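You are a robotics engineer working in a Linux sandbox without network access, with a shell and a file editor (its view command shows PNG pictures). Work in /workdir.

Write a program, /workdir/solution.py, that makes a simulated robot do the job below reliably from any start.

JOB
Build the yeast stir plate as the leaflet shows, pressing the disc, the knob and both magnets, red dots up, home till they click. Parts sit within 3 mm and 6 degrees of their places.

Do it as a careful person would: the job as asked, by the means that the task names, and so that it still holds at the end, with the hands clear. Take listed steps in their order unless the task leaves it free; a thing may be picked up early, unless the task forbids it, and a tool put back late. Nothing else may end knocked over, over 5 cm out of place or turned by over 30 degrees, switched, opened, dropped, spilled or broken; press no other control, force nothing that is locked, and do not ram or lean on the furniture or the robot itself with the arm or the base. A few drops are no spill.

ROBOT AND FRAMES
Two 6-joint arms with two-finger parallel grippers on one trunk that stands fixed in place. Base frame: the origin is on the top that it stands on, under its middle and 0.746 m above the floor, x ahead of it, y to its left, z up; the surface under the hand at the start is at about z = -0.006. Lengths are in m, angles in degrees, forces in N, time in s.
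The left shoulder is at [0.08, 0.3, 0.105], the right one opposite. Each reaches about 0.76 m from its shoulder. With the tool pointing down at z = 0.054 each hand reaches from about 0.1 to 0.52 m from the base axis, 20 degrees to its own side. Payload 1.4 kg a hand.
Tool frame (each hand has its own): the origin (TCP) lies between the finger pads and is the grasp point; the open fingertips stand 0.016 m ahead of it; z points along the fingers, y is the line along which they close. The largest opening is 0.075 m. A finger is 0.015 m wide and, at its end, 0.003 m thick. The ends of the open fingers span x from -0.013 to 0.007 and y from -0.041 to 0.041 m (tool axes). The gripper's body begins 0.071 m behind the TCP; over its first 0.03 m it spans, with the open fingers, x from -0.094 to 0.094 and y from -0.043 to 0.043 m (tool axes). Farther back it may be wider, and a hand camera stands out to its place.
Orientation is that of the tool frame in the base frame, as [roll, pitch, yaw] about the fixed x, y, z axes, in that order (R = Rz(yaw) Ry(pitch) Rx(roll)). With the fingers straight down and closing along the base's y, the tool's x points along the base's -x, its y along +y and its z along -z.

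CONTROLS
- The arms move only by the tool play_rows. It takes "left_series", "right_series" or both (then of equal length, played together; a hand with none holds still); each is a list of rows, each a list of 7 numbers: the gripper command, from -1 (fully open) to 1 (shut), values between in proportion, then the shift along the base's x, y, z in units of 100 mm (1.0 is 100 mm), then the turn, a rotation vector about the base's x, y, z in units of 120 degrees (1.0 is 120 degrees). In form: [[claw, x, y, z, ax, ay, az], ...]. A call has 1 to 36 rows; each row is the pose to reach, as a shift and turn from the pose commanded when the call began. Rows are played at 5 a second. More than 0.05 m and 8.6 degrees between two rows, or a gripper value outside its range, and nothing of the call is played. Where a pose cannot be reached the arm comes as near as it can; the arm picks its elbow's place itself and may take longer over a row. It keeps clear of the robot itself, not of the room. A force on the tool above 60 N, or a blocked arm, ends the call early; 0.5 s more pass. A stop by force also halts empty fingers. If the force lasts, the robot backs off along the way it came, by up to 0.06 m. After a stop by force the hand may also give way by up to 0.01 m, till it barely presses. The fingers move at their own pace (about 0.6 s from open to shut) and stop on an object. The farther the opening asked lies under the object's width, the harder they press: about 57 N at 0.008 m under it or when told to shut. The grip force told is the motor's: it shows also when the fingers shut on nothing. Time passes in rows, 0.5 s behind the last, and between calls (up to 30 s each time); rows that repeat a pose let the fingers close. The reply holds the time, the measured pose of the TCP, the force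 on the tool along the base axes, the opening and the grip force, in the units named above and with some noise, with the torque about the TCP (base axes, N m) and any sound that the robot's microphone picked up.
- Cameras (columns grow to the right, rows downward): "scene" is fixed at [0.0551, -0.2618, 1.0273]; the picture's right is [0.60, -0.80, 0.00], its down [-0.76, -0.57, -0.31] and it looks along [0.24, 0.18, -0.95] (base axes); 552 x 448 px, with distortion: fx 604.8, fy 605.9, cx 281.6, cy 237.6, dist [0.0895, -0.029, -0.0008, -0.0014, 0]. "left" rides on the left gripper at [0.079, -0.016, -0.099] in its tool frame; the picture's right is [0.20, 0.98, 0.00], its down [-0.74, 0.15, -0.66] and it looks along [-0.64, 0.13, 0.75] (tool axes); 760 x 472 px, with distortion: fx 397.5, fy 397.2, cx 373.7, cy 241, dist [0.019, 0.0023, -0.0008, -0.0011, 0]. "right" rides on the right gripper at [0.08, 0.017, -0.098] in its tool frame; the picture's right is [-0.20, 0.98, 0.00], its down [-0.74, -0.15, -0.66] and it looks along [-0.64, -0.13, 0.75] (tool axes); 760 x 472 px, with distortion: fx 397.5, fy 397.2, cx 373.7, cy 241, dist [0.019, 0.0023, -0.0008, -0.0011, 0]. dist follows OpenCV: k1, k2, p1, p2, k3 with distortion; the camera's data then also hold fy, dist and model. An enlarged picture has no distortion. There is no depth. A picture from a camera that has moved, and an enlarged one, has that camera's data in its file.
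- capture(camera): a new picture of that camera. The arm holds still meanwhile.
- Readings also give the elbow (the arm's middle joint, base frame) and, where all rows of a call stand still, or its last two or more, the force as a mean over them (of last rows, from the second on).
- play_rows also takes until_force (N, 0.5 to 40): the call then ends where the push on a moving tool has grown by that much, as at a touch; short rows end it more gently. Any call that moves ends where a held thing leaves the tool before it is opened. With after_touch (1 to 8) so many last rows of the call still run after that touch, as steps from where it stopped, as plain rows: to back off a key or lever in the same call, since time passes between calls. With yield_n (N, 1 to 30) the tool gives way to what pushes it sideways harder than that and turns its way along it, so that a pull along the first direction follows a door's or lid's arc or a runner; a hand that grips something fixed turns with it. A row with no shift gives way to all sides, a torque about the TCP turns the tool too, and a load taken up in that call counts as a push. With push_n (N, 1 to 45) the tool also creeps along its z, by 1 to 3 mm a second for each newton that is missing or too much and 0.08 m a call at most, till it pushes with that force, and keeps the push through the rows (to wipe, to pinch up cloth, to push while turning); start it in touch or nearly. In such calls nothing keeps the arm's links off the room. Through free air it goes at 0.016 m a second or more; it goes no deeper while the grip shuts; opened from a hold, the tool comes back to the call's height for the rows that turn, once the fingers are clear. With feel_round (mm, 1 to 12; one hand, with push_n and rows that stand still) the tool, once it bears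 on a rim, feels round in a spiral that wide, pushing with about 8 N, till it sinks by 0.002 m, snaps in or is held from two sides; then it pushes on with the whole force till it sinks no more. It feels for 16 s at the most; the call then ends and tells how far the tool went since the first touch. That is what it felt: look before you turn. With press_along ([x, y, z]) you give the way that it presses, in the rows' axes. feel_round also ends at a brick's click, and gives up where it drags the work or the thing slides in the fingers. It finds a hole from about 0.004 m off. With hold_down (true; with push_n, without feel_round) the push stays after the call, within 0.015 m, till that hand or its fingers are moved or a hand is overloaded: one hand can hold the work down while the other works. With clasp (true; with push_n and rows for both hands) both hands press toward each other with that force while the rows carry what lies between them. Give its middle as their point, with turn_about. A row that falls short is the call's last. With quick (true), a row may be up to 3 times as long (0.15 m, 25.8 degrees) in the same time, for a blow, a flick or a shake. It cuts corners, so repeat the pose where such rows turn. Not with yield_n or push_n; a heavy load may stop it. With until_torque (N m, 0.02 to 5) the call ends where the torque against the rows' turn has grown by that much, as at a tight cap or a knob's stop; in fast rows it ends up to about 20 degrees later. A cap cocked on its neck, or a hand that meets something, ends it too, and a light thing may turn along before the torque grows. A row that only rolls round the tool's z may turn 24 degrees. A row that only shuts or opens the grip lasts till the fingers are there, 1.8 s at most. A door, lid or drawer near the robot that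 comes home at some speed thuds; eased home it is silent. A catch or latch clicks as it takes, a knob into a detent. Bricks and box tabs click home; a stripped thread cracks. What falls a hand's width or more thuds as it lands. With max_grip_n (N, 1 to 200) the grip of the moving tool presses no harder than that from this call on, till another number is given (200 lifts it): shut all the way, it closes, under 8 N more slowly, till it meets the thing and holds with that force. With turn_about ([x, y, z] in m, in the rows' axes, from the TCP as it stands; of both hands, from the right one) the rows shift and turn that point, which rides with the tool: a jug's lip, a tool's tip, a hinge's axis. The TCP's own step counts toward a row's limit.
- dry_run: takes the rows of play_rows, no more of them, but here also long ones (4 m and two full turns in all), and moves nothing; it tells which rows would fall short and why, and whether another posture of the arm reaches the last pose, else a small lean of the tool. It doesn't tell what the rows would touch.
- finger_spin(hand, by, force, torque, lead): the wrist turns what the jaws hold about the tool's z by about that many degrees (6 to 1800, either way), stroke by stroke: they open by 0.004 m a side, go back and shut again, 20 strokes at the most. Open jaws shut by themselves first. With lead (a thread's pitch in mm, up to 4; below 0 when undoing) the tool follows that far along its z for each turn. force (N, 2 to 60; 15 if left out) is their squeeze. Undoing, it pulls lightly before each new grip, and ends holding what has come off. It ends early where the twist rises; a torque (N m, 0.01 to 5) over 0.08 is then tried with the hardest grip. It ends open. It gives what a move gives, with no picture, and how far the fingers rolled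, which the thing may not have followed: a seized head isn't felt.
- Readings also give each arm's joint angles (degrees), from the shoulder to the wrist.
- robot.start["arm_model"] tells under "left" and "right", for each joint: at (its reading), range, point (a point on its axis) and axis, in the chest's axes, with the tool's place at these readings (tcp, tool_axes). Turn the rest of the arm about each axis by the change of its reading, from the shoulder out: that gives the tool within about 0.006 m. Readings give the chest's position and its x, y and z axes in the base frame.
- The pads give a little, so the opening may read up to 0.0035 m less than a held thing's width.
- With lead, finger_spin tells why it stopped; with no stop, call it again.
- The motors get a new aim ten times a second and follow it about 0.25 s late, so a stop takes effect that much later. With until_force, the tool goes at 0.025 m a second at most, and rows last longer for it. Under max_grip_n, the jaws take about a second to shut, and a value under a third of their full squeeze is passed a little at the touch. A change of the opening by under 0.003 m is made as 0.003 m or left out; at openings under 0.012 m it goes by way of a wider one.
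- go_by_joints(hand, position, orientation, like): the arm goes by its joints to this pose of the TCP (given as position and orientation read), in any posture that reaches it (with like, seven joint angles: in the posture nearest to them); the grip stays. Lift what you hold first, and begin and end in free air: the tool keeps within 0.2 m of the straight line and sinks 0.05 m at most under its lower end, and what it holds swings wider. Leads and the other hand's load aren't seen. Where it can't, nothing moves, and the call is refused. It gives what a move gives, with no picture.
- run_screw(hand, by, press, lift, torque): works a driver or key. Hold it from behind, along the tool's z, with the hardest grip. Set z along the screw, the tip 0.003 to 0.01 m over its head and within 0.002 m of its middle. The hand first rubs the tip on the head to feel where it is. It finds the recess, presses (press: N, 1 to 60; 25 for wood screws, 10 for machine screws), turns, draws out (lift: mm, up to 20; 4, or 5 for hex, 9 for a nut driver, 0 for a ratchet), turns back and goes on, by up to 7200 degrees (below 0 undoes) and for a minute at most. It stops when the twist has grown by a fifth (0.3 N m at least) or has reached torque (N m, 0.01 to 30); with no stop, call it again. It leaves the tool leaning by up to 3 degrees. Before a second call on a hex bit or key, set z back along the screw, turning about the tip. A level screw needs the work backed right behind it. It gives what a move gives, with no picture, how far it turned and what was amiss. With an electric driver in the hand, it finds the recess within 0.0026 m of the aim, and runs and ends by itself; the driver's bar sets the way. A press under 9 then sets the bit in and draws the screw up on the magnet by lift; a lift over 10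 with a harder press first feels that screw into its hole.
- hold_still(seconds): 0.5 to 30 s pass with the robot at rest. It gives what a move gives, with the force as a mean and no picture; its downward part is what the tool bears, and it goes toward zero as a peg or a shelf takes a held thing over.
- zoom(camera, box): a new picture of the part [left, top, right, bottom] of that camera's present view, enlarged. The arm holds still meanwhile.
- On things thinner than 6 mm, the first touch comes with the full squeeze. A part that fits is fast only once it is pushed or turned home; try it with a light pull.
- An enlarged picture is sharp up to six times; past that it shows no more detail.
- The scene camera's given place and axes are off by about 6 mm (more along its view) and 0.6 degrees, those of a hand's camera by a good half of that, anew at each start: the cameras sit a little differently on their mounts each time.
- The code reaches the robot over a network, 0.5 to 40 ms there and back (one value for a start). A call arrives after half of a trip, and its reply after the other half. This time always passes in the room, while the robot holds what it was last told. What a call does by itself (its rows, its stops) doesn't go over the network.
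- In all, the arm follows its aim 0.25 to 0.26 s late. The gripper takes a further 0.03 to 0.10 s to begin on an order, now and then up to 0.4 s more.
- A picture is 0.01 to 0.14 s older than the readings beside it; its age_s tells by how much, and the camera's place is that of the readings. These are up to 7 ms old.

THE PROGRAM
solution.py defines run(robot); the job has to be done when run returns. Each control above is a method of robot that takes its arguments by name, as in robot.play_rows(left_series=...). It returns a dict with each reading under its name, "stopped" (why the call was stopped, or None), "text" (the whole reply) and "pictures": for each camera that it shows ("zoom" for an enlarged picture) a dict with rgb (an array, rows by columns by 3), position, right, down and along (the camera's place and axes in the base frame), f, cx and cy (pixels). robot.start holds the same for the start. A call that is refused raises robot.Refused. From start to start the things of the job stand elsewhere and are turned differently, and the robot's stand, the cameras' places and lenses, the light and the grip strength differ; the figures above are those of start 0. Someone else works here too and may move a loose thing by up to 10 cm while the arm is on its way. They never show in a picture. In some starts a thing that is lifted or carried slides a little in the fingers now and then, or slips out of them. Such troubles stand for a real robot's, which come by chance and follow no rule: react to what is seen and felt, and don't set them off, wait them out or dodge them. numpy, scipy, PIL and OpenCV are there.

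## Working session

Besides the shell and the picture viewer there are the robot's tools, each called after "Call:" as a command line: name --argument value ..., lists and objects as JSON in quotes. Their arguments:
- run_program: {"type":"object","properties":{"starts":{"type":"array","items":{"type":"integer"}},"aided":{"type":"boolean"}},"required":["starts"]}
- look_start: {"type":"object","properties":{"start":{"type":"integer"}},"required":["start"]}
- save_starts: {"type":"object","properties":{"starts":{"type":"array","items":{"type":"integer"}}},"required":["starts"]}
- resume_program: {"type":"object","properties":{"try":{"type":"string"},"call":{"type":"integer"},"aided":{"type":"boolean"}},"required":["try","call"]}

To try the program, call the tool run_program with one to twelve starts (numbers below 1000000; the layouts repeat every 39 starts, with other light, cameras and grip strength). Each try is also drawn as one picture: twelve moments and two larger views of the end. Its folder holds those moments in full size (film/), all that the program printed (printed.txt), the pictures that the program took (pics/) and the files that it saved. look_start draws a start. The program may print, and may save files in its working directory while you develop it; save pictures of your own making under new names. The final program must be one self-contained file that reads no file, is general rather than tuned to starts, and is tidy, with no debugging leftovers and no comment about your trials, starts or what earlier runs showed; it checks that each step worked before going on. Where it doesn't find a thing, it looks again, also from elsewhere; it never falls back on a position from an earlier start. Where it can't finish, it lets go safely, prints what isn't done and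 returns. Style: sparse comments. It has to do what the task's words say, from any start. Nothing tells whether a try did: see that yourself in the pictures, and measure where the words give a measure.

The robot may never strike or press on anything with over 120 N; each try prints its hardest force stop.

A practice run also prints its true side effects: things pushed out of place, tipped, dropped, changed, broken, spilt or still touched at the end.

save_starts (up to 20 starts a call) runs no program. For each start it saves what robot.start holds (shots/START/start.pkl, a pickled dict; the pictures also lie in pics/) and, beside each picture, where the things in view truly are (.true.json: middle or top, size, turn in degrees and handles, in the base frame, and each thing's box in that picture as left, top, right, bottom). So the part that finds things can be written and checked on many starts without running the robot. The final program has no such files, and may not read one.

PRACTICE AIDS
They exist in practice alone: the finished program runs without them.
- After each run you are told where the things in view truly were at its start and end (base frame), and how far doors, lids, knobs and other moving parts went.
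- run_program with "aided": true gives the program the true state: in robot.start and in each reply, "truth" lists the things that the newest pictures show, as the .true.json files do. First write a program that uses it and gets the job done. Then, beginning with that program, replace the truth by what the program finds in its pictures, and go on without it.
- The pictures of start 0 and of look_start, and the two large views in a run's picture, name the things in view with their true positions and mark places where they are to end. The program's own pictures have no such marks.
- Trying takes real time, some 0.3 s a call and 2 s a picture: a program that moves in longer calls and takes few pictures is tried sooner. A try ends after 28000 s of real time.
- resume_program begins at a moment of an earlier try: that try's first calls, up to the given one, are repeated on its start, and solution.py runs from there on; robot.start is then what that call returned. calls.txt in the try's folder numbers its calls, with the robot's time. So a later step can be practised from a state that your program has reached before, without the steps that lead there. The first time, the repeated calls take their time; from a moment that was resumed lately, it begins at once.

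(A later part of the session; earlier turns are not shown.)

```bash
cd /workdir && cat src/h_arm.py src/j_bench.py
```

```text
# -------------------------------------------------------------------- arms

OPEN = 0.075
TUCKED, DRAWN_IN = np.radians([[0, -9, 21, 78, 0, 0], [0, -30, 20, 80, 0, 0]])


class Setback(Exception):
    """A step did not go as planned."""


class Replan(Setback):
    """Things stand otherwise than the plan took them to."""


class Arm:
    """One arm. Poses are true ones, as the cameras measure them, unless they are called aims."""

    def __init__(self, bench, hand):
        self.bench, self.world, self.hand = bench, bench.world, hand
        self.aim, self.opening = self.read, OPEN
        self.load, self.grip, self.misses = None, None, 0
        self.barred = []

    @property
    def other(self):
        return next(arm for arm in self.bench.arms if arm is not self)

    @property
    def read(self):
        return read_pose(self.bench.reply, self.hand)

    @property
    def joints(self):
        return self.world.true_joints(self.hand, self.read)

    @property
    def T(self):
        return chain(self.hand, self.joints)[0]

    @property
    def force(self):
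        return np.array(self.bench.reply[self.hand + "_force"])

    @property
    def width(self):
        return self.bench.reply[self.hand + "_grip_width"]

    @property
    def stretch(self):
        """How far out the hand is, against a middling reach; the arm is the softer for it."""
        return max(norm((self.T[:3, 3] - ARM_BASE[self.hand])[:2]) / 0.34, 1)

    @property
    def strain(self):
        return norm(gap(self.aim, self.read)[0])

    def grips(self, width):
        return max(width - 5 * MM, 0.2 * MM) < self.width < width + 3 * MM

    def check_load(self):
        if not self.grips(self.grip.width):
            raise Setback(f"the {self.load.kind} has slipped")

    def motor_angles(self, q):
        return q - self.world.joint_error(self.hand, q - self.world.joint_error(self.hand, q))

    def limited(self, q):
        motors = self.motor_angles(q)
        return q + np.clip(motors, JOINT_LOW + DEG, JOINT_HIGH - DEG) - motors

    def aim_for(self, T):
        return chain(self.hand, self.motor_angles(solve_joints(self.hand, T, stretch=True)))[0]

    def play(self, aims, **options):
        """Plays a row for each aim, and more where they lie far apart; returns why it stopped early, if it did."""
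        claw = float(np.clip(1 - 2 * self.opening / OPEN, -1, 1))
        aims = [T for a, b in zip([self.aim] + aims, aims) for T in stepped(a, b, 47 * MM, 8.2 * DEG)]
        for first in range(0, len(aims), 36):
            batch = aims[first:first + 36]
            rows = [[claw, *(shift * 10).tolist(), *(turn / (120 * DEG)).tolist()]
                    for shift, turn in (gap(self.aim, aim) for aim in batch)]
            try:
                reply = self.bench.take(self.bench.robot.play_rows(**{self.hand + "_series": rows}, **options))
            except self.bench.robot.Refused as refusal:
                raise Setback(f"a move was refused: {refusal}") from None
            self.aim = batch[-1]
            if "would meet" in reply["text"] and self.strain > 12 * MM:
                self.barred.append(solve_joints(self.hand, self.aim, stretch=True))
                self.aim = self.read
                raise Setback("the robot itself is in the way")
            if reply["stopped"] or "commanded pose is now" in reply["text"]:
                self.aim = self.read
                return reply["stopped"]
        return None

    def slide(self, aim, step=15 * MM, rest=1, **options):
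        return self.play(stepped(self.aim, aim, step, 6 * DEG) + [aim] * rest, **options)

    def rise(self, height, step=15 * MM):
        q = self.limited(solve_joints(self.hand, shifted(self.T, height * EZ), stretch=True))
        self.slide(chain(self.hand, self.motor_angles(q))[0], step)

    def nudge(self, shift, turn=np.zeros(3)):
        if self.slide(pose(self.aim[:3, 3] + shift, rot(turn) @ self.aim[:3, :3]), 2 * MM, rest=0):
            raise Setback("the arm was stopped")

    def settle(self, T, within=0.5 * MM):
        """Goes to a pose close by and nudges the aim till the tool rests there in spite of friction."""
        shift, turn = gap(self.T, T)
        if norm(shift) > 5 * MM or norm(turn) > 2 * DEG:
            self.slide(self.aim_for(shifted(T, MM * EZ)), 8 * MM)
        bearable = self.strain + 10 * MM
        for _ in range(14):
            shift, turn = gap(self.T, T)
            if norm(shift * [1, 1, 0.5]) < within and norm(turn) < 0.7 * DEG or self.strain > bearable:
                break
            self.nudge(0.5 * shift, 0.5 * turn)
        if norm(shift) > 3 * MM + 2 * within:
            dbg("  unsettled", shift / MM, turn / DEG, gap(self.aim, self.read)[0] / MM, self.force)  #D
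            raise Setback("the hand does not get to its place")

    def relax(self, sunk=0.0):
        self.slide(shifted(self.read, -sunk * EZ), 8 * MM)

    def set_opening(self, opening, **options):
        rows = 2 + int(abs(opening - self.width) / 0.025)
        self.opening = min(opening, OPEN)
        self.play([self.aim] * rows, **options)

    def balls(self, q, opening, load):
        T = chain(self.hand, q)[0]
        carried = [] if load is None else [moved_balls(T, load)]
        return np.vstack([link_balls(self.hand, q), *carried, moved_balls(T, hand_balls(self.hand, opening))])

    def room(self, q, opening, obstacles, load=None):
        """Least clearance of the arm, and of the balls of its load, from the obstacles and from itself."""
        balls = self.balls(q, opening, load)
        links, outer = balls[:10], np.vstack([balls[-16:], balls[14:14 + (0 if load is None else len(load))]])
        apart = cdist(outer[:, :3], links[:, :3]) - outer[:, 3:] - links[:, 3]
        return clearance(obstacles, balls[3:], min(float(apart.min()) - 5 * MM, ROOMY))

    def sweep(self, a, b, step=16 * MM, angle=3.8 * DEG):
        """Joint angles at short, even steps from a to b."""
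        poses = [chain(self.hand, a + t * (b - a))[0] for t in np.linspace(0, 1, 5)]
        longest = max(max(norm(shift) / step, norm(turn) / angle) for shift, turn in map(gap, poses, poses[1:]))
        return list(np.linspace(a, b, int(4 * longest) + 2)[1:])

    def route(self, T, opening):
        """Waypoints of the lowest way to a pose that clears everything: up, across (folded if need be) and down."""
        obstacles, load = self.bench.obstacles(self), self.load.balls() if self.load else None
        columns = [[self.limited(solve_joints(self.hand, shifted(end, 0.02 * k * EZ), stretch=True)) for k in range(9)]
                   for end in (self.T, T)]
        bodies = [[self.balls(q, opening, load) for q in column] for column in columns]
        for obstacle in obstacles:  # no more margin than both ends leave
            obstacle.margin += min(0, *(max(map(obstacle.clearance, body)) - 12 * MM for body in bodies))
        rooms = [np.array([self.room(q, opening, obstacles, load) for q in column]) for column in columns]
        wanted = min(8 * MM, *(room.max() - MM for room in rooms))
        levels = sorted(itertools.product(*(np.flatnonzero(room > wanted) for room in rooms)), key=lambda p: sum(p) + 0.1 * max(p))
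        ways = [(pair, 0, TUCKED) for pair in levels[:40]]
        ways += [(pair, share, fold) for share, fold in ((0.35, TUCKED), (0.8, TUCKED), (1, DRAWN_IN)) for pair in levels[:40:5]]
        ways += [(pair, 1, np.radians([0, *angles, 0, 0])) for angles in itertools.product((-10, -35, 10), (10, -10, -30), (80, 55))
                 for pair in levels[::len(levels) // 3 + 1] + levels[-1:]]
        best = (min(wanted, 0), None)
        for (i, j), share, fold in ways:
            a, b = columns[0][i], columns[1][j]
            across = [a, *(q + share * (fold - q) * [0, 1, 1, 1, 1, 0] for q in (a, b) if share), b]
            steps, least = [q for leg in zip(across, across[1:]) for q in self.sweep(*leg)], ROOMY
            for q in steps[2::4] + steps[::4] + steps[1::2]:
                least = min(least, self.room(q, opening, obstacles, load))
                if least <= best[0]:
                    break
            else:
                best = least, columns[0][:i:3] + across + columns[1][:j:3][::-1]
                if least > wanted:
                    break
        if best[1] is None:
            raise Setback("no free way for the arm")
        return best[1]

    def follow(self, T, opening):
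        waypoints = self.route(T, max(opening, self.width))
        steps = [q for a, b in zip(waypoints, waypoints[1:]) for q in self.sweep(a, b, 32 * MM, 7.5 * DEG) + [b]]
        aims = [chain(self.hand, self.motor_angles(q))[0] for q in steps]
        self.opening = opening
        if self.play([blend(self.aim, aims[0], 0.5)] + aims):
            raise Setback("the arm was stopped on its way")
        dbg("  arrived", self.hand, gap(self.aim, self.read)[0] / MM, gap(self.aim, self.read)[1] / DEG)  #D
        if self.strain > 25 * MM:
            self.aim = self.read

    def travel(self, T, opening=None):
        """Goes to a pose, once the other arm has made way."""
        hulls = arm_hulls(self.hand, solve_joints(self.hand, T, stretch=True), OPEN)
        self.other.park([Obstacle(np.vstack([hull, hull - 0.06 * EZ]), 40 * MM) for hull in hulls])
        self.follow(T, self.opening if opening is None else min(opening, OPEN))

    def park(self, avoiding=()):
        """Folds the arm over its foot, turned as far aside as there is room."""
        obstacles, outward = self.bench.obstacles(self) + list(avoiding), 1 if self.hand == "left" else -1
        load, now = self.load.balls() if self.load else None, self.joints
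        folded = [TUCKED + [outward * bearing * DEG, 0, 0, 0, 0, 0] for bearing in (40, 30, 20)]
        folded += [DRAWN_IN + [outward * bearing * DEG, 0, 0, 0, 0, 0] for bearing in (*range(40, -51, -10), 60, 80)]

        def there(q):
            return np.abs(q - now).max() < 5 * DEG

        def merit(q):
            behind_leaflet = (inv(self.bench.leaflet.T) @ chain(self.hand, q)[0])[1, 3] > 0
            return min(self.room(q, OPEN, obstacles, load), 15 * MM) + (4 * there(q) - 10 * behind_leaflet) * MM

        q = max(folded, key=merit)
        if not there(q):
            self.follow(chain(self.hand, q)[0], self.opening)


# --------------------------------------------------------------- the bench

SHAPES = {"case": case_shape(), "top": top_shape(), "fan": fan_shape(), "block": block_shape(), "board": board_shape(),
          "disc": disc_shape(), "knob": knob_shape(), "magnet": magnet_shape()}

# colour and its height, radii of the coloured core and of a ring without it, share filled, turns to try, least score
Signs = namedtuple("Signs", "cue height core ring fill turns score")
SIGNS = {"case": Signs("slate", 25, 50, (125, 150), 1, range(0, 360, 6), 0.58),
         "top": Signs("white", 10, 45, (100, 120), 1, range(0, 90, 6), 0.6),
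         "fan": Signs("black", 12, 22, (52, 66), 1, range(0, 90, 10), 0.62),
         "block": Signs("green", 28, 22, (45, 60), 0.12, range(0, 180, 10), 0.55),
         "board": Signs("green", 3, 16, (40, 50), 0.7, range(0, 360, 10), 0.55),
         "disc": Signs("orange", 10, 16, (34, 44), 1, range(0, 180, 20), 0.65),
         "knob": Signs("red", 19, 6, (14, 22), 1, range(1), 0.66),
         "magnet": Signs("glint", 8, 5, (14, 22), 0.7, range(0, 360, 10), 0.55)}

UPRIGHT = np.eye(4)
LYING = pose(EZ * MAGNET_RADIUS) @ spin(np.pi / 2, EX) @ pose(-EZ * MAGNET_HEIGHT / 2)
HEADLONG = pose(EZ * MAGNET_HEIGHT) @ spin(np.pi, EX)
IN_BLOCK = pose(EZ * 6 * MM)


def resized(T, scale):
    return pose(T[:3, 3] * scale, T[:3, :3])


class Thing:
    """Something of the kit: on a spot of the table, or carried by another thing or by an arm."""

    def __init__(self, world, kind):
        self.world, self.kind, self.shape = world, kind, SHAPES[kind]
        self.spot, self.rest = None, UPRIGHT
        self.carrier, self.offset = None, None
        self.lost_at, self.hunches = None, []
        self.tries, self.setbacks = 0, 0
        self.missing, self.end_seen, self.clicked, self.fitted = True, False, False, False

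    @property
    def T(self):
        if self.holder:
            return self.holder.T @ self.offset
        if self.carrier:
            return self.carrier.T @ resized(self.offset, self.world.scale)
        return self.world.resting(*self.world.x[self.spot], self.rest)

    @property
    def holder(self):
        return self.carrier if isinstance(self.carrier, Arm) else None

    @property
    def root(self):
        return self.carrier.root if isinstance(self.carrier, Thing) else self

    @property
    def on_table(self):
        return self.root.spot is not None

    @property
    def astray(self):
        return self.rest is not UPRIGHT and self.rest is not LYING

    def stand(self, T, rest=UPRIGHT, shift=50, turn=30):
        flat = T @ inv(resized(rest, self.world.scale))
        self.spot, self.rest = self.world.new_spot(*flat[:2, 3], yaw_of(flat), shift, turn), rest
        self.carrier, self.missing = None, False
        self.lost_at = self.middle() if self.astray else None

    def ride(self, carrier, offset):
        self.spot, self.carrier, self.offset, self.missing = None, carrier, offset, False
        self.rest = self.rest if self.holder else UPRIGHT

    def lose(self):
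        self.lost_at = self.middle()
        self.spot, self.carrier, self.missing, self.clicked = None, None, True, False

    def corners(self, T=None):
        return apply(self.T if T is None else T, self.shape.corners * self.world.scale)

    def middle(self):
        return apply(self.T, (self.shape.corners.max(0) + self.shape.corners.min(0)) * self.world.scale / 2)

    def balls(self, T=None):
        """Balls along its edges, in its carrier's frame or at the given pose."""
        edges = self.shape.samples[::1 + len(self.shape.samples) // 300, :3]
        points = np.vstack([edges, self.shape.corners[ConvexHull(self.shape.corners).vertices]]) * self.world.scale
        return np.column_stack([apply(self.offset if T is None else T, points), np.full(len(points), MM)])


class Bench:
    """The robot, its cameras, and what they have shown of the table."""

    def __init__(self, robot):
        self.robot, self.reply, self.clicks = robot, robot.start, 0
        self.world = World(robot.start)
        self.arms = [Arm(self, hand) for hand in HANDS]
        self.things = [Thing(self.world, kind) for kind in (*SHAPES, "magnet")]
        self.case, self.top, self.fan, self.block, self.board, self.disc, self.knob, *self.magnets = self.things
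        self.board.ride(self.block, IN_BLOCK)
        self.no_magnets, self.leaflet, self.leaflet_score = [], None, 0.0
        self.stand = Fixture(self.world, self.world.view("scene", robot.start["pictures"]["scene"]), UPRIGHT)
        self.lenses = {source: View(robot.start["pictures"][source]) for source in ("scene", *HANDS)}
        self.palettes = {source: Palette() for source in ("zoom", *self.lenses)}
< truncated lines 320-358 >
...lls)
        view.robot = [hull_planes(hull, 0.5 * MM) for hull in view.hulls]
        return view

    def cues(self, view):
        view.cues = view.cues or view.palette.cues(view)
        return view.cues

    def cue(self, view, colour):
        return lambda uv: self.cues(view)(uv)[colour]

    def overview(self, source):
        return self.view(source, self.take(self.robot.capture(camera=source))["pictures"][source])

    def close_up(self, arm, points, border=6 * MM):
        lens = self.lenses[arm.hand]
        lens.T = arm.T @ self.world.mount(arm.hand)
        uv = lens.project((points[:, None] + box_corners(-1, 1, -1, 1, 0, 0)[::2] * border).reshape(-1, 3))
        uv = np.clip(uv, 0, lens.size)
        half = lens.size / 2 * np.clip((np.ptp(uv, axis=0) / lens.size).max(), 1 / 5, 0.95)
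        middle = np.clip((uv.min(0) + uv.max(0)) / 2, half, lens.size - half)
        box = [*(middle - half).tolist(), *(middle + half).tolist()]
        return self.view(arm.hand, self.take(self.robot.zoom(camera=arm.hand, box=box))["pictures"]["zoom"], True)

    def mosaic(self):
        w, h = self.lenses["scene"].size.tolist()
        boxes = [[w * u, h * v, w * (u + 0.35), h * (v + 0.35)] for v in (0, 0.325, 0.65) for u in (0, 0.325, 0.65)]
        tiles = [self.take(self.robot.zoom(camera="scene", box=box))["pictures"]["zoom"] for box in boxes]
        return self.view("scene", stitched(tiles), True)

    def others(self, thing):
        own = [thing] + [other for other, _ in self.riders(thing)]
        return [other for other in self.things
                if other not in own and not other.root.missing and (other.on_table or other.root.carrier)]

    def blockers(self, view, thing):
        solids = view.robot + [hull_planes(self.leaflet.corners())]
        for other in self.others(thing):
            solids += moved_solids(other.T, other.shape.solids, self.world.scale)
        return solids

    def bare_mask(self, view, thing):
        """Pixels that show the table, unless this thing is there."""
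        hulls = [self.leaflet.corners()]
        hulls += [foot.corners for foot in stand_obstacles(self.stand.T) if thing.missing and foot.corners[:, 2].max() < 0.2]
        points = view.on_plane(np.mgrid[:view.size[0]:4, :view.size[1]:4].T, self.world.table)
        sideways, back, _ = apply(inv(self.leaflet.T), points).transpose(2, 0, 1)
        in_front = cv2.resize(((np.abs(sideways) < 0.66) & (back < 0.07)).astype(np.uint8), view.mask.shape[::-1])
        return view.mask & in_front & open_mask(view, hulls + [other.corners() for other in self.others(thing)])

    # getting to know the cameras

    def learn_leaflet(self, view):
        place, score = find_leaflet(view, view.mask, self.world.table)
        dbg("leaflet", view.source, place, score)  #D
        score -= 0.15 * (view.source != "scene")
        if score > max(self.leaflet_score - 0.1, 0.5):
            self.leaflet, self.leaflet_score = Leaflet(self.world, view, *place), score

    def learn_colours(self, view):
        view.palette.learn(view, view.mask, self.leaflet.corners(), self.world.table)

    def learn_mount(self, arm, view):
        """Finds out from the fingers in its picture how a hand's camera sits."""
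        fingers, tool = finger_shape(arm.width), arm.T
        shifts = level_shifts(10 * MM, MM, np.arange(-6, 7, 3) * MM) @ view.T[:3, :3].T
        fits = [fit_shape([view], fingers, T, 1, leeway(3, 0.35), anchor=tool)
                for T in [tool] + search_shape(view, fingers, [tool], 1, shifts, MM)]
        best = max(fits, key=lambda fit: fit.score)
        dbg("fingers", arm.hand, best.score, (inv(tool) @ best.T)[:3, 3] / MM)  #D
        if best.score > 0.65:
            self.note(view, best)
        return best.score > 0.65

    def learn_stand(self, view):
        """Finds out from the robot's feet in its picture how the scene camera sits."""
        fit = sight(view, stand_shape(), np.eye(4), 1, np.linalg.inv(leeway(12, 0.6))[:6, :6], view.robot)
        dbg("stand", fit.score, fit.count, fit.T[:3, 3] / MM, rotvec(fit.T[:3, :3]) / DEG)  #D
        if fit.score > 0.6 and fit.count > 60:
            self.note(view, fit)
            self.stand = Fixture(self.world, view, UPRIGHT)

    def note(self, view, fit, thing=None):
        self.world.note(view, fit, *((thing.spot, thing.rest) if thing else ()))
        self.world.solve()
        before, view.T = view.T, self.world.camera(view.source, view.given)
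        change = view.T @ inv(before)
        view.robot = moved_solids(change, view.robot)
        return view.T @ resized(inv(before) @ fit.T, self.world.scale / fit.scale)

    # finding things

    def share_in_sight(self, view, thing, T=None):
        T, shape = thing.T if T is None else T, thing.shape
        if view.focal[0] * MM < 0.6 * norm(T[:3, 3] - view.T[:3, 3]):
            return 0.0
        points = apply(T, np.vstack([shape.samples[::3, :3], shape.corners[::3]]) * self.world.scale)
        seen = view.inside(view.project(points), 4) & ((points - view.T[:3, 3]) @ view.T[:3, 2] > 0.03)
        return float((seen & ~hidden(self.blockers(view, thing), points, view.T[:3, 3])).mean())

    def convincing(self, view, thing, fit, blockers, count):
        signs, body = SIGNS[thing.kind], self.body(thing)
        paint = max(painted_share(view, self.cue(view, SIGNS[member.kind].cue), body, apply(T, member.shape.paint), fit, blockers)
                    for member, T in [(thing, UPRIGHT)] + self.riders(thing))
        dbg_fit(self, view, thing, fit, blockers, paint)  #D
        needed = signs.score if paint > 0.35 else signs.score + (0.2 if thing.missing else 0.12)
        return fit.score > needed and fit.count > count * min(len(thing.shape.samples), 700)

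    def confirm(self, view, thing):
        """Looks for a thing of the table where it should be; returns its pose as this view shows it, or None."""
        spread = self.world.expected_spread(view, thing.spot, thing.rest)
        if thing.kind == "magnet":
            radius = float(np.clip(3 * np.sqrt(spread[0, 0] + spread[1, 1]), 8 * MM, 30 * MM))
            return self.sight_magnet(view, thing, thing.middle(), radius)
        blockers = self.blockers(view, thing)
        for spread in (spread, 4 * spread + np.linalg.inv(leeway(3, 1))[:6, :6]):
            fit = sight(view, self.body(thing), thing.T, self.world.scale, spread, blockers)
            if self.convincing(view, thing, fit, blockers, 0.1):
                break
        else:
            return None
        misfit = np.concatenate(gap(thing.T, fit.T))
        if misfit @ np.linalg.solve(spread + np.linalg.inv(leeway(1, 1))[:6, :6], misfit) > 30:
            dbg("  shifted", thing.kind, misfit[:3] / MM, misfit[3:] / DEG)  #D
            thing.stand(fit.T, thing.rest)
        return self.accept(view, thing, fit)

    def accept(self, view, thing, fit):
        thing.missing = False
        return self.note(view, fit, thing)

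    def sight_magnet(self, view, magnet, middle, radius, least=0.55):
        """Tries all the ways in which a magnet can rest near that place."""
        world, known = self.world, not magnet.missing
        rests = [(LYING, yaw) for yaw in np.radians(np.arange(0, 360, 10))]
        rests += [(rest, world.x[magnet.spot][2] if known else 0) for rest in (UPRIGHT, HEADLONG)]
        poses = [world.resting(*middle[:2], yaw, rest) for rest, yaw in rests]
        scores, rays = map(np.array, zip(*match_magnet(view, self.cues(view), self.bare_mask(view, magnet), poses,
                                                       world.scale, radius)))
        scores[-1] -= 0.1
        if known:
            scores += [(0.06 if magnet.end_seen else 0.03) * T[:3, 2] @ magnet.T[:3, 2] for T in poses]

        def by_colour(k):
            centre = apply(poses[k], EZ * world.scale * MAGNET_HEIGHT / 2)
            information = leeway(1000, 8 if k < 36 else 100)
            information[:3, :3] += (np.eye(3) - np.outer(rays[k], rays[k])) / (0.7 * MM) ** 2
            weighted = rays[k] / np.array([radius, radius, 3 * MM]) ** 2
            place = view.T[:3, 3] + rays[k] * (weighted @ (centre - view.T[:3, 3])) / (weighted @ rays[k])
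            return Fit(shifted(poses[k], place - centre), world.scale, information=information)

        def reversed_pose(T):
            pivot = pose(apply(T, EZ * world.scale * MAGNET_HEIGHT / 2))
            return pivot @ spin(np.pi) @ inv(pivot) @ T

        def likelihood(T):
            return self.dot_shown(view, T) + (0.25 * T[:3, 2] @ magnet.T[:3, 2] if known else 0)

        k, lying = int(scores.argmax()), int(scores[:36].argmax())
        fit = by_colour(k)
        dbg_magnet(self, view, middle, scores, k, poses[k], rays[k])  #D
        if view.focal[0] * MM > 3.5 * norm(middle - view.T[:3, 3]):
            starts = [(by_colour(j).T, j, 0.72) for j in (lying, (lying + 18) % 36, 36, 37)
                      if scores[j] > max(scores[k] - 0.2, 0.35)]
            if known and magnet.end_seen:
                starts.append((magnet.T, int(np.argmax([T[:3, 2] @ magnet.T[:3, 2] for T in poses])), 0.6))
            outlines = [(self.outline_magnet(view, magnet, T, rays[j]), j, needed) for T, j, needed in starts]
            fit, k = max([(outline, j) for outline, j, needed in outlines if outline.score > needed], default=(fit, k),
                         key=lambda pair: pair[0].score + scores[pair[1]] / 2)
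        if fit.score and k < 36 and likelihood(reversed_pose(fit.T)) > likelihood(fit.T):
            fit = self.outline_magnet(view, magnet, reversed_pose(fit.T), rays[k])
        if scores[k] < least and not fit.score:
            return None
        if not known or fit.T[:3, 2] @ magnet.T[:3, 2] < 0.9 or norm(gap(fit.T, magnet.T)[0]) > 7 * MM:
            magnet.stand(fit.T, rests[k][0])
            magnet.end_seen = False
        magnet.end_seen |= fit.score > 0 and self.dot_shown(view, fit.T) > min(self.dot_shown(view, reversed_pose(fit.T)), 0)
        return self.accept(view, magnet, fit)

    def outline_magnet(self, view, magnet, T, ray):
        """Refines a magnet's pose by its edges, which also tell its distance."""
        turns = (0, -9, 9) if abs(T[2, 2]) < 0.5 else (0,)
        stiffness = leeway(1, np.array([0.7, 0.7, 1 + turns[-1]]))
        stiffness[:3, :3] = np.linalg.inv(np.eye(3) * (2 * MM) ** 2 + np.outer(ray, ray) * (3 * MM / ray[2]) ** 2)
        pivot, blockers = pose(apply(T, 10 * MM * EZ)), self.blockers(view, magnet)
        fit = max((fit_shape([view], magnet.shape, pivot @ spin(turn * DEG) @ inv(pivot) @ T, self.world.scale, stiffness,
                             blockers, (2, 1, 0.5)) for turn in turns), key=lambda f: f.score)
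        dbg_fit(self, view, magnet, fit, blockers, gap(T, fit.T)[0] / MM, gap(T, fit.T)[1] / DEG)  #D
        return fit

    def dot_shown(self, view, T):
        """1 where a magnet at that pose shows its red dot, -1 where that end is plain, 0 where it is out of sight."""
        dot = apply(T, SHAPES["magnet"].paint * self.world.scale)
        facing, uv = unit(view.T[:3, 3] - dot[0]) @ T[:3, 2], view.project(dot)[None]
        if facing > 0.15 and self.cues(view)(uv)["redness"].mean() > 0.4:
            return 1
        return -int(facing > 0.35 and sample(view.mask, uv).all())

    def discover(self, view, thing):
        """Looks for a thing all over the picture."""
        world, signs = self.world, SIGNS[thing.kind]
        places = blobs(view, self.cue(view, signs.cue), self.bare_mask(view, thing), world.table + signs.height * MM, *signs[2:5])
        if thing.kind == "magnet":
            for score, place in places:
                a = np.arange(0, 2 * np.pi, 0.2)
                around = self.cues(view)(view.project(place + 17 * MM * np.c_[np.cos(a), np.sin(a)] @ view.T[:3, :2].T)[None])
                alone = np.maximum(around["glint"], around["green"]).mean() < 0.2
                tried = any(norm(place - other) < 20 * MM for other in self.no_magnets)
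                if score > 0.5 and alone and not tried and self.sight_magnet(view, thing, place, 8 * MM, 0.62) is not None:
                    return
            return
        if view.source == "scene":
            thing.hunches = [place for _, place in places[:2]]
        shape, blockers = self.body(thing), self.blockers(view, thing)
        centre = (shape.corners.max(0) + shape.corners.min(0)) * [0.5, 0.5, 0]
        for _, place in places[:3]:
            trial = copy.copy(world)
            spread = trial.expected_spread(view, trial.new_spot(*place[:2], 0, 50, 360), UPRIGHT)
            fit = sight(view, shape, flat_pose(*place[:2], world.table, 0), world.scale, spread, blockers,
                        (signs.core / 2 + 10) * MM + norm(centre) / 2, np.radians(signs.turns))
            if self.convincing(view, thing, fit, blockers, 0.2) and self.share_in_sight(view, thing, fit.T) > 0.6:
                thing.stand(fit.T)
                self.accept(view, thing, fit)
                return

    def discover_fallen(self, views, thing, point):
        """Looks near the point for a thing that may lie askew, overturned or on something else."""
        world, shape = self.world, self.body(thing)
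        solids = [solid for other in self.others(thing) for solid in moved_solids(other.T, other.shape.solids, world.scale)]
        turns = np.radians(np.arange(0, SIGNS[thing.kind].turns.stop, 15))
        rough = sight_anyhow(views, shape, point, world.scale, turns, solids)
        fit, view = max(((fit_shape([view], shape, rough.T, world.scale, leeway(2, 1.5), solids + view.robot), view)
                         for view in views), key=lambda pair: pair[0].count)
        dbg("FALLEN", thing.kind, rough.score, rough.count, np.arccos(min(fit.T[2, 2], 1)) / DEG, (fit.T[2, 3] - world.table) / MM)  #D
        if rough.score > 0.45 and self.convincing(view, thing, fit, solids + view.robot, 0.2):
            rest = resized(inv(flat_pose(*fit.T[:2, 3], world.table, yaw_of(fit.T))) @ fit.T, 1 / world.scale)
            thing.stand(fit.T, UPRIGHT if rest[2, 2] > np.cos(3 * DEG) and rest[2, 3] < 4 * MM else rest)
            self.accept(view, thing, fit)

    def loose(self):
        return [thing for thing in self.things if not thing.carrier and thing is not self.board]

    def register(self, view):
        """Brings all that a wide picture shows into the books."""
        dbg("register", view.source)  #D
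        self.learn_colours(view)
        for thing in self.loose():
            if thing.spot is not None and not (thing.missing and thing.kind == "magnet"):
                share = self.share_in_sight(view, thing)
                if share > (0.95 if thing.kind == "magnet" else 0.55) and self.confirm(view, thing) is None and share > 0.9:
                    thing.missing = True
        for thing in self.loose():
            if thing.missing:
                self.discover(view, thing)
        dbg_state(self)  #D
```

```bash
cd /workdir && cat src/k_plan.py src/l_look.py
```

```text
# ---------------------------------------------------------------- planning

HOVER = 45 * MM
PAD = np.array([0.5, 0, 11.4]) * MM

# G is the tool's pose in the thing's frame; wide is the opening on the way down
Grip = namedtuple("Grip", "G width wide cost")
Move = namedtuple("Move", "cost arm grip goal")

# where a part belongs on its parent (mm), how many ways round it fits, and how far above that it starts to enter
Seat = namedtuple("Seat", "parent places ways entry clicks")
SEATS = {"board": Seat("case", [(0, 47.1, 6)], 2, 20, False),
         "fan": Seat("case", [(0, 0, 10)], 4, 23, False),
         "disc": Seat("fan", [(0, 0, 18.6)], 2, 5, True),
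         "magnet": Seat("disc", [(-14.5, 0, 6), (14.5, 0, 6)], 1, 6, True),
         "top": Seat("case", [(0, 0, 43.5)], 4, 6.5, False),
         "knob": Seat("case", [(0, -92.1, 31.5)], 1, 10.5, True)}
ROUND = ("magnet", "knob")


def grip_at(point, yaw, tilt, width, slack=9, cost=0.0):
    """The grip whose fingertips reach down to the point (m); angles in degrees, slack in mm a side."""
    pad_height = (5 * np.cos(tilt * DEG) + 6.5 * abs(np.sin(tilt * DEG))) * MM
    G = pose(np.array(point) + pad_height * EZ, pointing_down(yaw * DEG, tilt * DEG)) @ pose(-PAD)
    return Grip(G, width, min(width + 2 * slack * MM, OPEN), cost + (9 - slack) / 5)


def grips(thing, rest):
    s = thing.world.scale * MM
    tilts = [(tilt, abs(tilt) / 25) for tilt in (0, 12, -12, 24, -24, 35, 44)]
    if rest is LYING:
        back = inv(resized(LYING, thing.world.scale))
        flat = [grip_at((0, 0, 1.5 * MM), yaw, tilt, (12 if yaw % 180 else 15) * s, slack, cost)
                for yaw in range(0, 360, 90) for tilt, cost in tilts for slack in (9, 4)]
        return [grip._replace(G=back @ grip.G) for grip in flat]
    if thing.kind == "case":
        walls = [((-62.2, -15), 90), ((62.2, -15), 90), ((0, -62.2), 0), ((0, 62.2), 0)]
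        return [grip_at(np.array([*place, 34]) * s, yaw + flip, tilt, 3.7 * s, 9, cost + (place[1] > 0))
                for place, yaw in walls for flip in (0, 180) for tilt, cost in tilts]
    tip, width, step = {"board": (27, 1.6, 180), "fan": (5, 60, 90), "disc": (3, 48, 15), "magnet": (8.5, 12, 15),
                        "top": (11.5, 57.8, 15), "knob": (5, 27.4, 15)}[thing.kind]
    return [grip_at((0, 0, tip * s), yaw, tilt, width * s, 9, cost) for yaw in range(0, 360, step) for tilt, cost in tilts]


def raising_grips(magnet):
    """Slanted grips on a lying magnet, from the side of its dot."""
    s, back = magnet.world.scale * MM, inv(resized(LYING, magnet.world.scale))
    flat = [grip_at((0, -along * s, 1.5 * MM), yaw, tilt, 12 * s, slack, cost) for slack in (9, 4)
            for yaw, tilt, along, cost in ((90, 44, 3, 0), (-90, -29, 1.5, 0.5))]
    return [grip._replace(G=back @ grip.G) for grip in flat]


def salvaging_grips(thing):
    """Grips from all sides, for a thing that lies anyhow."""
    usual, s = grips(thing, UPRIGHT), thing.world.scale * MM
    if thing.kind in ("case", "top", "board"):
        return usual
    width, (height, offsets, step) = usual[0].width, {
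        "fan": (10, (0, -12, 12, -22, 22), 90), "disc": (7, (0,), 15), "knob": (10, (0,), 15), "magnet": (5, (0,), 30)}[thing.kind]
    return [Grip(spin(yaw * DEG) @ pose(np.array([offset, 0, height]) * s, pointing_down(0, tilt * DEG)) @ pose(-PAD),
                 width, min(width + 2 * slack * MM, OPEN), abs(offset) / 40 + (9 - slack) / 5)
            for yaw in range(0, 360, step) for tilt in range(-180, 180, 10) for offset in offsets for slack in (9, 3)]


def presses(part):
    """Shut fingers set on top of a part."""
    top = part.shape.corners[:, 2].max() * part.world.scale
    return [grip_at((0, 0, top), yaw, tilt, 0, 0, abs(tilt) / 10) for yaw in range(0, 360, 15) for tilt in (0, 10, -10, 20)]


def fingertip_at(hand, point, slope, roll):
    """Tool pose that sets the shut fingertips on the point, with the fingers sloping away from the arm's foot."""
    outward = point - ARM_BASE[hand]
    R = pointing_down(np.arctan2(outward[1], outward[0]), slope * DEG) @ rot(EZ * roll * DEG)
    tips = box_corners(-6, 7, -2.5, 2.5, 16.4, 16.4) * MM @ R.T
    return pose(point - tips[tips[:, 2] < tips[:, 2].min() + MM].mean(0), R)


def above(T, height):
    """The tool's pose raised within the plane of its pads."""
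    return shifted(T, height * unit(EZ - T[2, 1] * T[:3, 1]))


def effort(arm, T, opening, obstacles, hover=HOVER):
    """How awkward it is to come straight down to this tool pose; infinite where it can't be done."""
    joints, margin = [], 1.0
    for height in (0, hover):
        q = solve_joints(arm.hand, shifted(T, height * EZ))
        if joint_margin(q) < -5 * DEG:
            return np.inf
        joints.append(q)
        motors = arm.motor_angles(q)
        margin = min(margin, joint_margin(motors))
        from_pole = np.linalg.norm(link_balls(arm.hand, motors)[:, :2], axis=1).min()
        if from_pole < 0.11 or any(norm((motors - q) * [2, 1, 1, 1, 1, 0.5]) < 20 * DEG for q in arm.barred):
            return np.inf
    gripper = moved_balls(T, hand_balls(arm.hand, opening))
    apart = np.linalg.norm(gripper[:, :2] - ARM_BASE[arm.other.hand][:2], axis=1).min()
    if margin < 2 * DEG or apart < 0.12 or (gripper[:, 2] - gripper[:, 3]).min() < arm.world.table:
        return np.inf
    room = ROOMY
    for t in (0, 0.25, 1):
        room = min(room, arm.room(joints[0] + t * (joints[1] - joints[0]), opening, obstacles))
        if room < 0:
            return np.inf
    cramped = ramp(room, 8 * MM, 0) + ramp(apart, 0.25, 0.12) + ramp(apply(T, -WRIST_TO_TCP)[0], 0.17, 0.12)
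    return float(ramp(margin, 14 * DEG, 0) + 1.5 * cramped)


def cheapest(moves, extra):
    """The move with the least cost once the extra cost is added, or None."""
    best = None
    for move in sorted(moves, key=lambda m: m.cost):
        if best and move.cost >= best.cost - 0.05:
            break
        cost = move.cost + extra(move)
        if cost < (best.cost if best else np.inf):
            best = move._replace(cost=cost)
    return best


def feasible(moves, extra):
    priced = (move._replace(cost=move.cost + extra(move)) for move in moves)
    return [move for move in priced if np.isfinite(move.cost)]


class Planner:
    """Chooses arm, grip and, where no grip serves both ends of a move, a stop on the table."""

    def __init__(self, bench):
        self.bench, self.world = bench, bench.world
        self.random, self.jitter = np.random.default_rng(0), 0.0
        self.footing = []

    def moves(self, some_grips, goal=None):
        return [Move(grip.cost + self.jitter * self.random.random(), arm, grip, goal)
                for arm in self.bench.arms for grip in some_grips]

    def taking(self, thing, T=None):
        """The cost of taking the thing at that pose, for each move."""
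        T, obstacles = thing.T if T is None else T, self.bench.obstacles(without=[thing])
        return lambda move, at=T: effort(move.arm, at @ move.grip.G, move.grip.wide, obstacles)

    def starts(self, thing, some_grips):
        if thing.holder:
            return [Move(0, thing.holder, thing.holder.grip, None)]
        return feasible(self.moves(some_grips), self.taking(thing))

    def parent(self, part):
        return getattr(self.bench, SEATS[part.kind].parent)

    def seats(self, part):
        """The free poses at which the part belongs, in its parent's frame."""
        seat, parent = SEATS[part.kind], self.parent(part)
        taken = [other.offset[:3, 3] for other in self.bench.things if other.carrier is parent and other is not part]
        square_up = -yaw_of(parent.offset) if part.kind == "disc" else 0
        return [pose(np.array(place) * MM) @ spin(square_up + 2 * np.pi * k / seat.ways)
                for place in seat.places for k in range(seat.ways)
                if all(norm(np.array(place) * MM - other) > 8 * MM for other in taken)]

    def seating(self, part, some_grips, case_pose=None):
        """The moves that can end with the part in its seat, with the case where it is or at another pose."""
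        bench, scale = self.bench, self.world.scale
        base, obstacles = self.parent(part).T, bench.obstacles(without=[part])
        if case_pose is not None:
            base, body = case_pose @ inv(bench.case.T) @ base, bench.body(bench.case)
            obstacles = bench.obstacles(without=[part] + [t for t in bench.things if t.root is bench.case])
            obstacles.append(Obstacle(apply(case_pose, body.corners * scale), MM, moved_solids(case_pose, body.solids, scale)))
        hover = (SEATS[part.kind].entry + 25) * MM
        moves = [move for seat in self.seats(part) for move in self.moves(some_grips, seat)]
        if part is bench.top:  # it hides all of the case but a console beside the fingers
            moves = [move._replace(cost=move.cost + 4 * abs((move.goal @ move.grip.G)[0, 1])) for move in moves]
        return feasible(moves, lambda move: effort(
            move.arm, base @ resized(move.goal, scale) @ move.grip.G, move.grip.width + 2 * MM, obstacles, hover))

    def direct(self, part):
        """The best move that takes the part from where it is to its seat, and all that can end there."""
        endings = self.seating(part, grips(part, UPRIGHT))
        endings = [move for move in endings if abs(move.grip.G[2, 0]) < 0.5 or part.kind == "board"] or endings
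        if part.kind in ROUND:
            best = {}
            for move in sorted(endings, key=lambda m: -m.cost):
                best[move.arm, round(move.grip.G[2, 0], 2)] = move
            endings = [move._replace(grip=move.grip._replace(G=spin(a) @ move.grip.G), goal=move.goal @ spin(-a))
                       for move in best.values() for a in np.radians(np.arange(0, 360, 15))]
        return part.rest is UPRIGHT and cheapest(endings, self.taking(part)), endings

    def going_on(self, part):
        """The best way to its seat for a part that is already held."""
        grip = part.holder.grip._replace(G=inv(part.offset))
        turns = np.radians(np.arange(0, 360, 15 if part.kind in ROUND else 360))
        endings = [move._replace(goal=move.goal @ spin(a)) for a in turns
                   for move in self.seating(part, [grip._replace(G=spin(a) @ grip.G)]) if move.arm is part.holder]
        return min(endings, key=lambda move: move.cost, default=None)

    def stops(self, thing, rest, turns):
        """Free poses on the table for the thing, the nearest and roomiest first."""
        bench, here = self.bench, thing.middle()
        self.footing += [other.middle()[:2] for other in bench.things if other.on_table and other.kind != "magnet"]
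        before_leaflet = apply(bench.leaflet.T, box_corners(-0.38, 0.38, -0.38, 0, 0, 0))
        edges = hull_planes(np.vstack([self.footing, before_leaflet[:, :2]]))
        places = table_grid(0.02, 0)[5:30, 10:-10, :2].reshape(-1, 2) + self.random.random(2) * 0.02
        places = places[(places @ edges[:, :2].T + edges[:, 2]).max(1) < 0.02]
        obstacles = [Obstacle(o.corners, o.margin) for o in bench.obstacles(without=[thing] + [t for t, _ in bench.riders(thing)])]
        radius = np.ptp(thing.shape.corners[:, :2], axis=0).min() / 2
        rooms = np.array([clearance(obstacles, np.array([[x, y, self.world.table + 5 * MM, radius]]), 0.07) for x, y in places])
        costs = 3 * np.linalg.norm(places - here[:2], axis=1) + ramp(rooms, 0.07, 0)
        now = yaw_of(thing.T @ inv(thing.rest))
        order = sorted((cost + 0.3 * abs(wrap(turn)), *place, now + turn)
                       for cost, place, room in zip(costs, places, rooms) if room > 12 * MM for turn in turns)
        balls = thing.balls(np.eye(4))
        for cost, x, y, yaw in order:
            T = self.world.resting(x, y, yaw, rest)
            yield cost, T, lambda at=T: clearance(obstacles, moved_balls(at, balls)) > 10 * MM

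    def transfer(self, thing, some_grips, arms, sequel, rest=None, step=30):
        """The best move to a stop on the table within reach of one of the arms; sequel prices what follows there."""
        taking, starts = self.taking(thing), self.starts(thing, some_grips)
        if not starts:
            return None
        found, began = [], time.process_time()
        for cost, T, free in self.stops(thing, thing.rest if rest is None else rest, np.radians(np.arange(0, 360, step))):
            spans = {arm: norm((T[:3, 3] - ARM_BASE[arm.hand])[:2]) for arm in self.bench.arms}
            if not any(0.17 < spans[arm] < 0.44 for arm in arms) or not any(spans[move.arm] < 0.6 for move in starts):
                continue
            move = free() and cheapest(starts, lambda m: taking(m, T))
            cost += move.cost + sequel(T) if move else np.inf
            if np.isfinite(cost):
                found.append(move._replace(cost=cost, goal=T))
            if len(found) >= 25 or time.process_time() - began > (5 if found else 40):
                break
        dbg("transfer", thing.kind, len(starts), len(found), time.process_time() - began)  #D
        return min(found, key=lambda m: m.cost, default=None)

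    def price(self, moves, extra):
        best = cheapest(moves, extra)
        return best.cost if best else np.inf

    def handing_over(self, part, endings):
        taking = self.taking(part)
        return self.transfer(part, grips(part, part.rest), {move.arm for move in endings},
                             lambda T: self.price(endings, lambda move: taking(move, T)))

    def setting_down(self, thing):
        if thing.astray:
            return self.righting(thing)
        return self.transfer(thing, [], [thing.holder], lambda T: 0)

    def righting(self, thing):
        """The move that sets a fallen thing on the table as nearly upright as the wrist allows."""
        from_above = [grip for grip in salvaging_grips(thing) if (thing.T @ grip.G)[2, 2] < -0.55]
        starts, obstacles, options = self.starts(thing, from_above), self.bench.obstacles(without=[thing]), []

        def closing_in(move):
            T, (_, width, wide, _) = thing.T @ move.grip.G, move.grip
            stages = ((HOVER, wide), (18 * MM, wide), (9 * MM, wide), (0, (width + wide) / 2), (0, width))
            return abs(T[2, 1]) + max(effort(move.arm, above(T, height), opening, obstacles, 0) for height, opening in stages)

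        for move in starts if thing.holder else feasible(starts, closing_in):
            G = move.grip.G
            tilt = np.arctan2(-G[2, 0], -G[2, 2])
            for k, limits in enumerate(((-24, 35), (-32, 45), (-40, 55))):
                turned = spin(tilt - np.clip(tilt, *np.radians(limits)), G[:3, 1])
                lean = np.arccos(min(turned[2, 2], 1)) / DEG
                rest = pose(-apply(turned, thing.shape.corners)[:, 2].min() * EZ) @ turned
                options.append((move.cost + k + lean / 12, move.grip, rest))
        options.sort(key=lambda option: option[0])
        dbg("righting", len(options), [(round(c, 1), round(r[2, 2], 2)) for c, g, r in options[:6]])  #D
        moves = (self.transfer(thing, [grip], self.bench.arms, lambda T: 0, rest) for _, grip, rest in options[:8])
        return next(filter(None, moves), None)

    def pressing(self, part):
        return cheapest(self.moves(presses(part)), self.taking(part))

    def dragging(self, part):
        """The stroke of the fingertips, hooked over a rim, that slides a part toward easy reach; its goal is the shift."""
        T, here, moves = part.T, part.middle(), []
        obstacles = self.bench.obstacles(without=[part])
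        middle = np.append(here[:2], self.world.table + min(1.4 * (here[2] - self.world.table), 13 * MM))

        def awkward(point):
            return 30 * min(max(abs(norm((point - base)[:2]) - 0.33) - 0.1, 0) for base in ARM_BASE.values())

        for heading in np.radians(np.arange(0, 360, 15)):
            way, room, strokes = rot(EZ * heading) @ EX, ROOMY, []
            for length in np.arange(1, 7) * 0.02:
                room = clearance(obstacles, part.balls(shifted(T, length * way)), room)
                if room > 5 * MM and length > 0.03 and awkward(here + length * way) <= max(awkward(here) - 0.5, 0):
                    strokes.append((awkward(here + length * way) + ramp(room, ROOMY, 0) + 3 * length, length))
            rim = 25 * MM * self.world.scale if part.kind == "top" else ((part.corners() - here) @ way).min()
            for (cost, length), arm, slope, roll, inset in itertools.product(
                    sorted(strokes)[:2], [arm for arm in self.bench.arms if norm(here - ARM_BASE[arm.hand]) < 0.85],
                    (0, 20, 35, 44, *range(50, 76, 3)), (0, -20, 20, -35, 35, -50, 50, -65, 65, -90, 90), (0, 20)):
                touch = middle + (rim + (inset - 5 - 10 * np.cos(slope * DEG) ** 2) * MM) * way
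                moves.append(Move(cost + (slope + 0.15 * abs(roll)) / 25 + inset / 7 + 0.3 * self.jitter * self.random.random(),
                                  arm, (touch, slope, roll), length * way))

        def stroke(move):
            start = fingertip_at(move.arm.hand, *move.grip)
            beyond = shifted(start, 10 * MM * unit(here - ARM_BASE[move.arm.hand]))
            cost = effort(move.arm, start, 0, obstacles, 25 * MM) + 3 * (solve_joints(move.arm.hand, beyond) is None)
            return cost + (effort(move.arm, shifted(start, move.goal), 0, obstacles) if np.isfinite(cost) else 0)

        move = cheapest(moves, lambda move: stroke(move) / 4)
        dbg("dragging", len(moves), move and move.grip)  #D
        return move and move._replace(grip=Grip(inv(T) @ fingertip_at(move.arm.hand, *move.grip), 0, 0, 0))

    def raising(self, magnet, endings):
        """The move that leaves a lying magnet nearly upright, or else one to where that can be done."""
        lean = 17 * DEG
        leaning = pose(EZ * 5.2 * MM * np.sin(lean)) @ spin(lean, EX)
        taking, slanted = self.taking(magnet), raising_grips(magnet)

        def afterwards(T):
            return min(self.price(endings, lambda move: taking(move, pose(T[:3, 3] * [1, 1, 0] + self.world.table * EZ))), 3)

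        for arms in ({move.arm for move in endings}, self.bench.arms):
            move = self.transfer(magnet, slanted, arms, afterwards, leaning)
            if move:
                return move, UPRIGHT
        options = self.moves(slanted)
        return self.transfer(magnet, grips(magnet, LYING), self.bench.arms,
                             lambda T: self.price(options, lambda move: taking(move, T))), LYING

    def case_cost(self, T):
        """How awkward the case is to work in at this pose."""
        spans = np.array([np.linalg.norm(apply(T, [(0, 0, 0), (0, -0.092, 0)])[:, :2] - base[:2], axis=1)
                          for base in ARM_BASE.values()])
        strain = np.maximum(ramp(spans, np.array([0.41, 0.45]), np.array([0.47, 0.53])), ramp(spans, 0.19, 0.15)).max(1)
        return float(4 * strain.min() + 0.7 * strain.max())

    def shifting_case(self, part):
        """The move that brings the case to where this part can be put in."""
        case, takes = self.bench.case, self.starts(part, grips(part, part.rest))

        def afterwards(T):
            if part.kind != "board":
                return self.case_cost(T)
            endings = self.seating(part, [move.grip for move in takes], T)
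            return self.case_cost(T) + min((end.cost + take.cost for end in endings for take in takes
                                            if end.arm is take.arm and end.grip is take.grip), default=np.inf)

        return self.transfer(case, grips(case, UPRIGHT), self.bench.arms, afterwards, step=20)


# ----------------------------------------------------------- looking round

class Lookout:
    """Moves the arms so that the cameras see what is needed."""

    def __init__(self, bench):
        self.bench, self.world = bench, bench.world

    def orient(self):
        """Finds the leaflet, which tells where the wall is and what white looks like."""
        bench, pictures = self.bench, self.bench.robot.start["pictures"]
        bench.learn_leaflet(bench.view("scene", pictures["scene"]))
        for arm in bench.arms:
            bench.learn_mount(arm, bench.view(arm.hand, pictures[arm.hand]))
        first_views = [bench.view(hand, pictures[hand]) for hand in HANDS]
        for fold, turn in ((TUCKED, 0), (DRAWN_IN, 0), (DRAWN_IN, 30), (DRAWN_IN, -60)):
            for arm in bench.arms:
                arm.slide(chain(arm.hand, [arm.joints[0] + turn * DEG, *fold[1:]])[0], 35 * MM)
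            for source in bench.lenses:
                if source == "scene" or bench.leaflet_score < 0.6:
                    bench.learn_leaflet(bench.overview(source))
            if bench.leaflet:
                break
        else:
            raise Setback("the leaflet is not to be found")
        for view in first_views:
            bench.learn_colours(view)

    def take_stock(self):
        bench = self.bench
        self.clear_view()
        view = bench.mosaic()
        bench.learn_stand(view)
        bench.learn_leaflet(bench.overview("scene"))
        bench.register(view)
        bench.learn_leaflet(bench.overview("scene"))

    def survey(self):
        self.clear_view()
        self.bench.register(self.bench.mosaic())

    def clear_view(self):
        for arm in self.bench.arms:
            arm.park()

    def vantage(self, arms, point, distance, cost):
        """The best move that has a camera look at the point; cost prices the direction of view."""
        obstacles, moves = self.bench.obstacles(), []
        for arm, yaw, tilt in itertools.product(arms, range(0, 360, 15), (-15, 0, 15, 30)):
            mount, R = self.world.mount(arm.hand), pointing_down(yaw * DEG, tilt * DEG)
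            ray = R @ mount[:3, :3] @ unit([0, -0.27, 1])
            for span in distance * np.array([1, 1.3, 1.7]):
                T = pose(point - span * ray - R @ mount[:3, 3], R)
                if T[2, 3] > self.world.table + 75 * MM:
                    moves.append(Move(cost(ray) + span / distance, arm, None, T))
        return cheapest(moves, lambda move: effort(move.arm, move.goal, OPEN, obstacles, 0) + 3 * float(
            move.arm.room(solve_joints(move.arm.hand, move.goal, stretch=True), OPEN, obstacles) < 15 * MM))

    def go(self, move):
        if move:
            move.arm.travel(move.goal, OPEN)
        return move

    def look_from(self, arm, point, distance, side, slope):
        """Aims a camera at the point, so many degrees aside from the arm's own bearing and off the vertical."""
        outward = rot(EZ * side * DEG) @ unit((point - ARM_BASE[arm.hand]) * [1, 1, 0])
        wanted = np.sin(slope * DEG) * outward - np.cos(slope * DEG) * EZ
        return self.go(self.vantage([arm], point, distance, lambda ray: 5 * angle_between(ray, wanted)))

    def calibrate(self, arm):
        """Looks at the larger things from several sides, which shows the errors of the arm's joints."""
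        bench, base = self.bench, ARM_BASE[arm.hand]
        for k, (side, slope) in enumerate(((0, 25), (-70, 30), (70, 20), (15, 50))):
            marks = sorted((thing.middle() for thing in (bench.case, bench.top, bench.fan, bench.block) if not thing.missing),
                           key=lambda point: abs(norm(point - base) - 0.35))
            point = marks[k % len(marks[:2])] if marks else np.array([0.35, base[1] / 2, 0])
            if self.look_from(arm, point, 0.3, side, slope):
                bench.register(bench.overview(arm.hand))
        arm.set_opening(25 * MM)
        bench.learn_mount(arm, bench.close_up(arm, apply(arm.T, finger_shape(arm.width).corners)))

    def seek_fallen(self, thing, place):
        """Looks from three sides at a place where the thing may lie anyhow."""
        point = np.append(place[:2], self.world.table + 32 * MM)
        arm = min(self.bench.arms, key=lambda arm: abs(norm(point - ARM_BASE[arm.hand]) - 0.35) + bool(arm.load))
        size = np.ptp(thing.shape.corners, axis=0).max()
        views = [self.bench.close_up(arm, point[None], 45 * MM + size / 2) for side, slope in ((0, 12), (-90, 25), (90, 25))
                 if self.look_from(arm, point, 0.2 + size / 2, side + 20 * thing.setbacks, slope)]
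        if len(views) > 1:
            self.bench.discover_fallen(views, thing, point)

    def glance(self, arm, inward, tilt):
        q = np.radians([-inward if arm.hand == "left" else inward, -9, 14, 85 - tilt, 0, 0])
        arm.other.park()
        if not arm.load and arm.room(q, OPEN, self.bench.obstacles(arm)) > 5 * MM:
            arm.travel(chain(arm.hand, q)[0], OPEN)
            self.bench.register(self.bench.overview(arm.hand))

    def find(self, thing):
        """Searches in one way after another till the thing is found."""
        thing = thing.root
        searches = [self.survey] + [partial(self.glance, arm, *way) for arm in self.bench.arms
                                    for way in ((-20, 20), (15, 25), (50, 25), (60, 0), (20, -5), (-25, -5))]
        if thing.kind != "magnet":
            searches += [partial(self.seek_fallen, thing, place) for place in thing.hunches]
            if thing.lost_at is not None:
                searches.insert(0, partial(self.seek_fallen, thing, thing.lost_at))
        for search in searches:
            if thing.missing:
                search()
        if thing.missing:
            self.bench.no_magnets.clear()
            raise Setback(f"the {thing.kind} is not to be found")

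    def check(self, arm, thing):
        """The pose of a thing of the table as this arm's camera shows it from where it is."""
        bench = self.bench
        for border in (15 * MM, 40 * MM):
            T = bench.confirm(bench.close_up(arm, apply(thing.T, bench.body(thing).corners * self.world.scale), border), thing)
            if T is not None:
                return T
        doubtful = thing.kind == "magnet" and not thing.end_seen
        if doubtful:
            bench.no_magnets.append(thing.middle())
        thing.missing = True
        bench.register(bench.overview(arm.hand))
        raise (Setback if thing.missing and not doubtful else Replan)(f"the {thing.kind} is not where it was")

    def face(self, thing, normal):
        """Looks at one side of a thing."""
        point = thing.middle()
        screens = [hull_planes(other.corners(), 5 * MM) for other in self.bench.others(thing.root)]
        move = self.go(self.vantage(self.bench.arms, point, 0.2, lambda ray: 4 * max(ray @ normal, -0.65)
                                    + 9 * hidden(screens, point[None] - 0.01 * ray, point - 0.2 * ray)[0]))
        if not move:
            raise Setback(f"no camera gets a look at the {thing.kind}")
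        self.check(move.arm, thing.root)
        return move.arm

    def find_dot(self, magnet):
        """Makes sure by one of its ends that this is a magnet, and which way it lies."""
        place, end = magnet.middle(), magnet.T[:3, 2]
        for normal in (end, -end):
            self.face(magnet, normal if abs(end[2]) < 0.5 else magnet.T[:3, 2] + EZ)
            if magnet.end_seen or magnet.rest is HEADLONG:
                return
        self.bench.no_magnets.append(place)
        magnet.lose()
        raise Replan("no red dot is to be seen")
```

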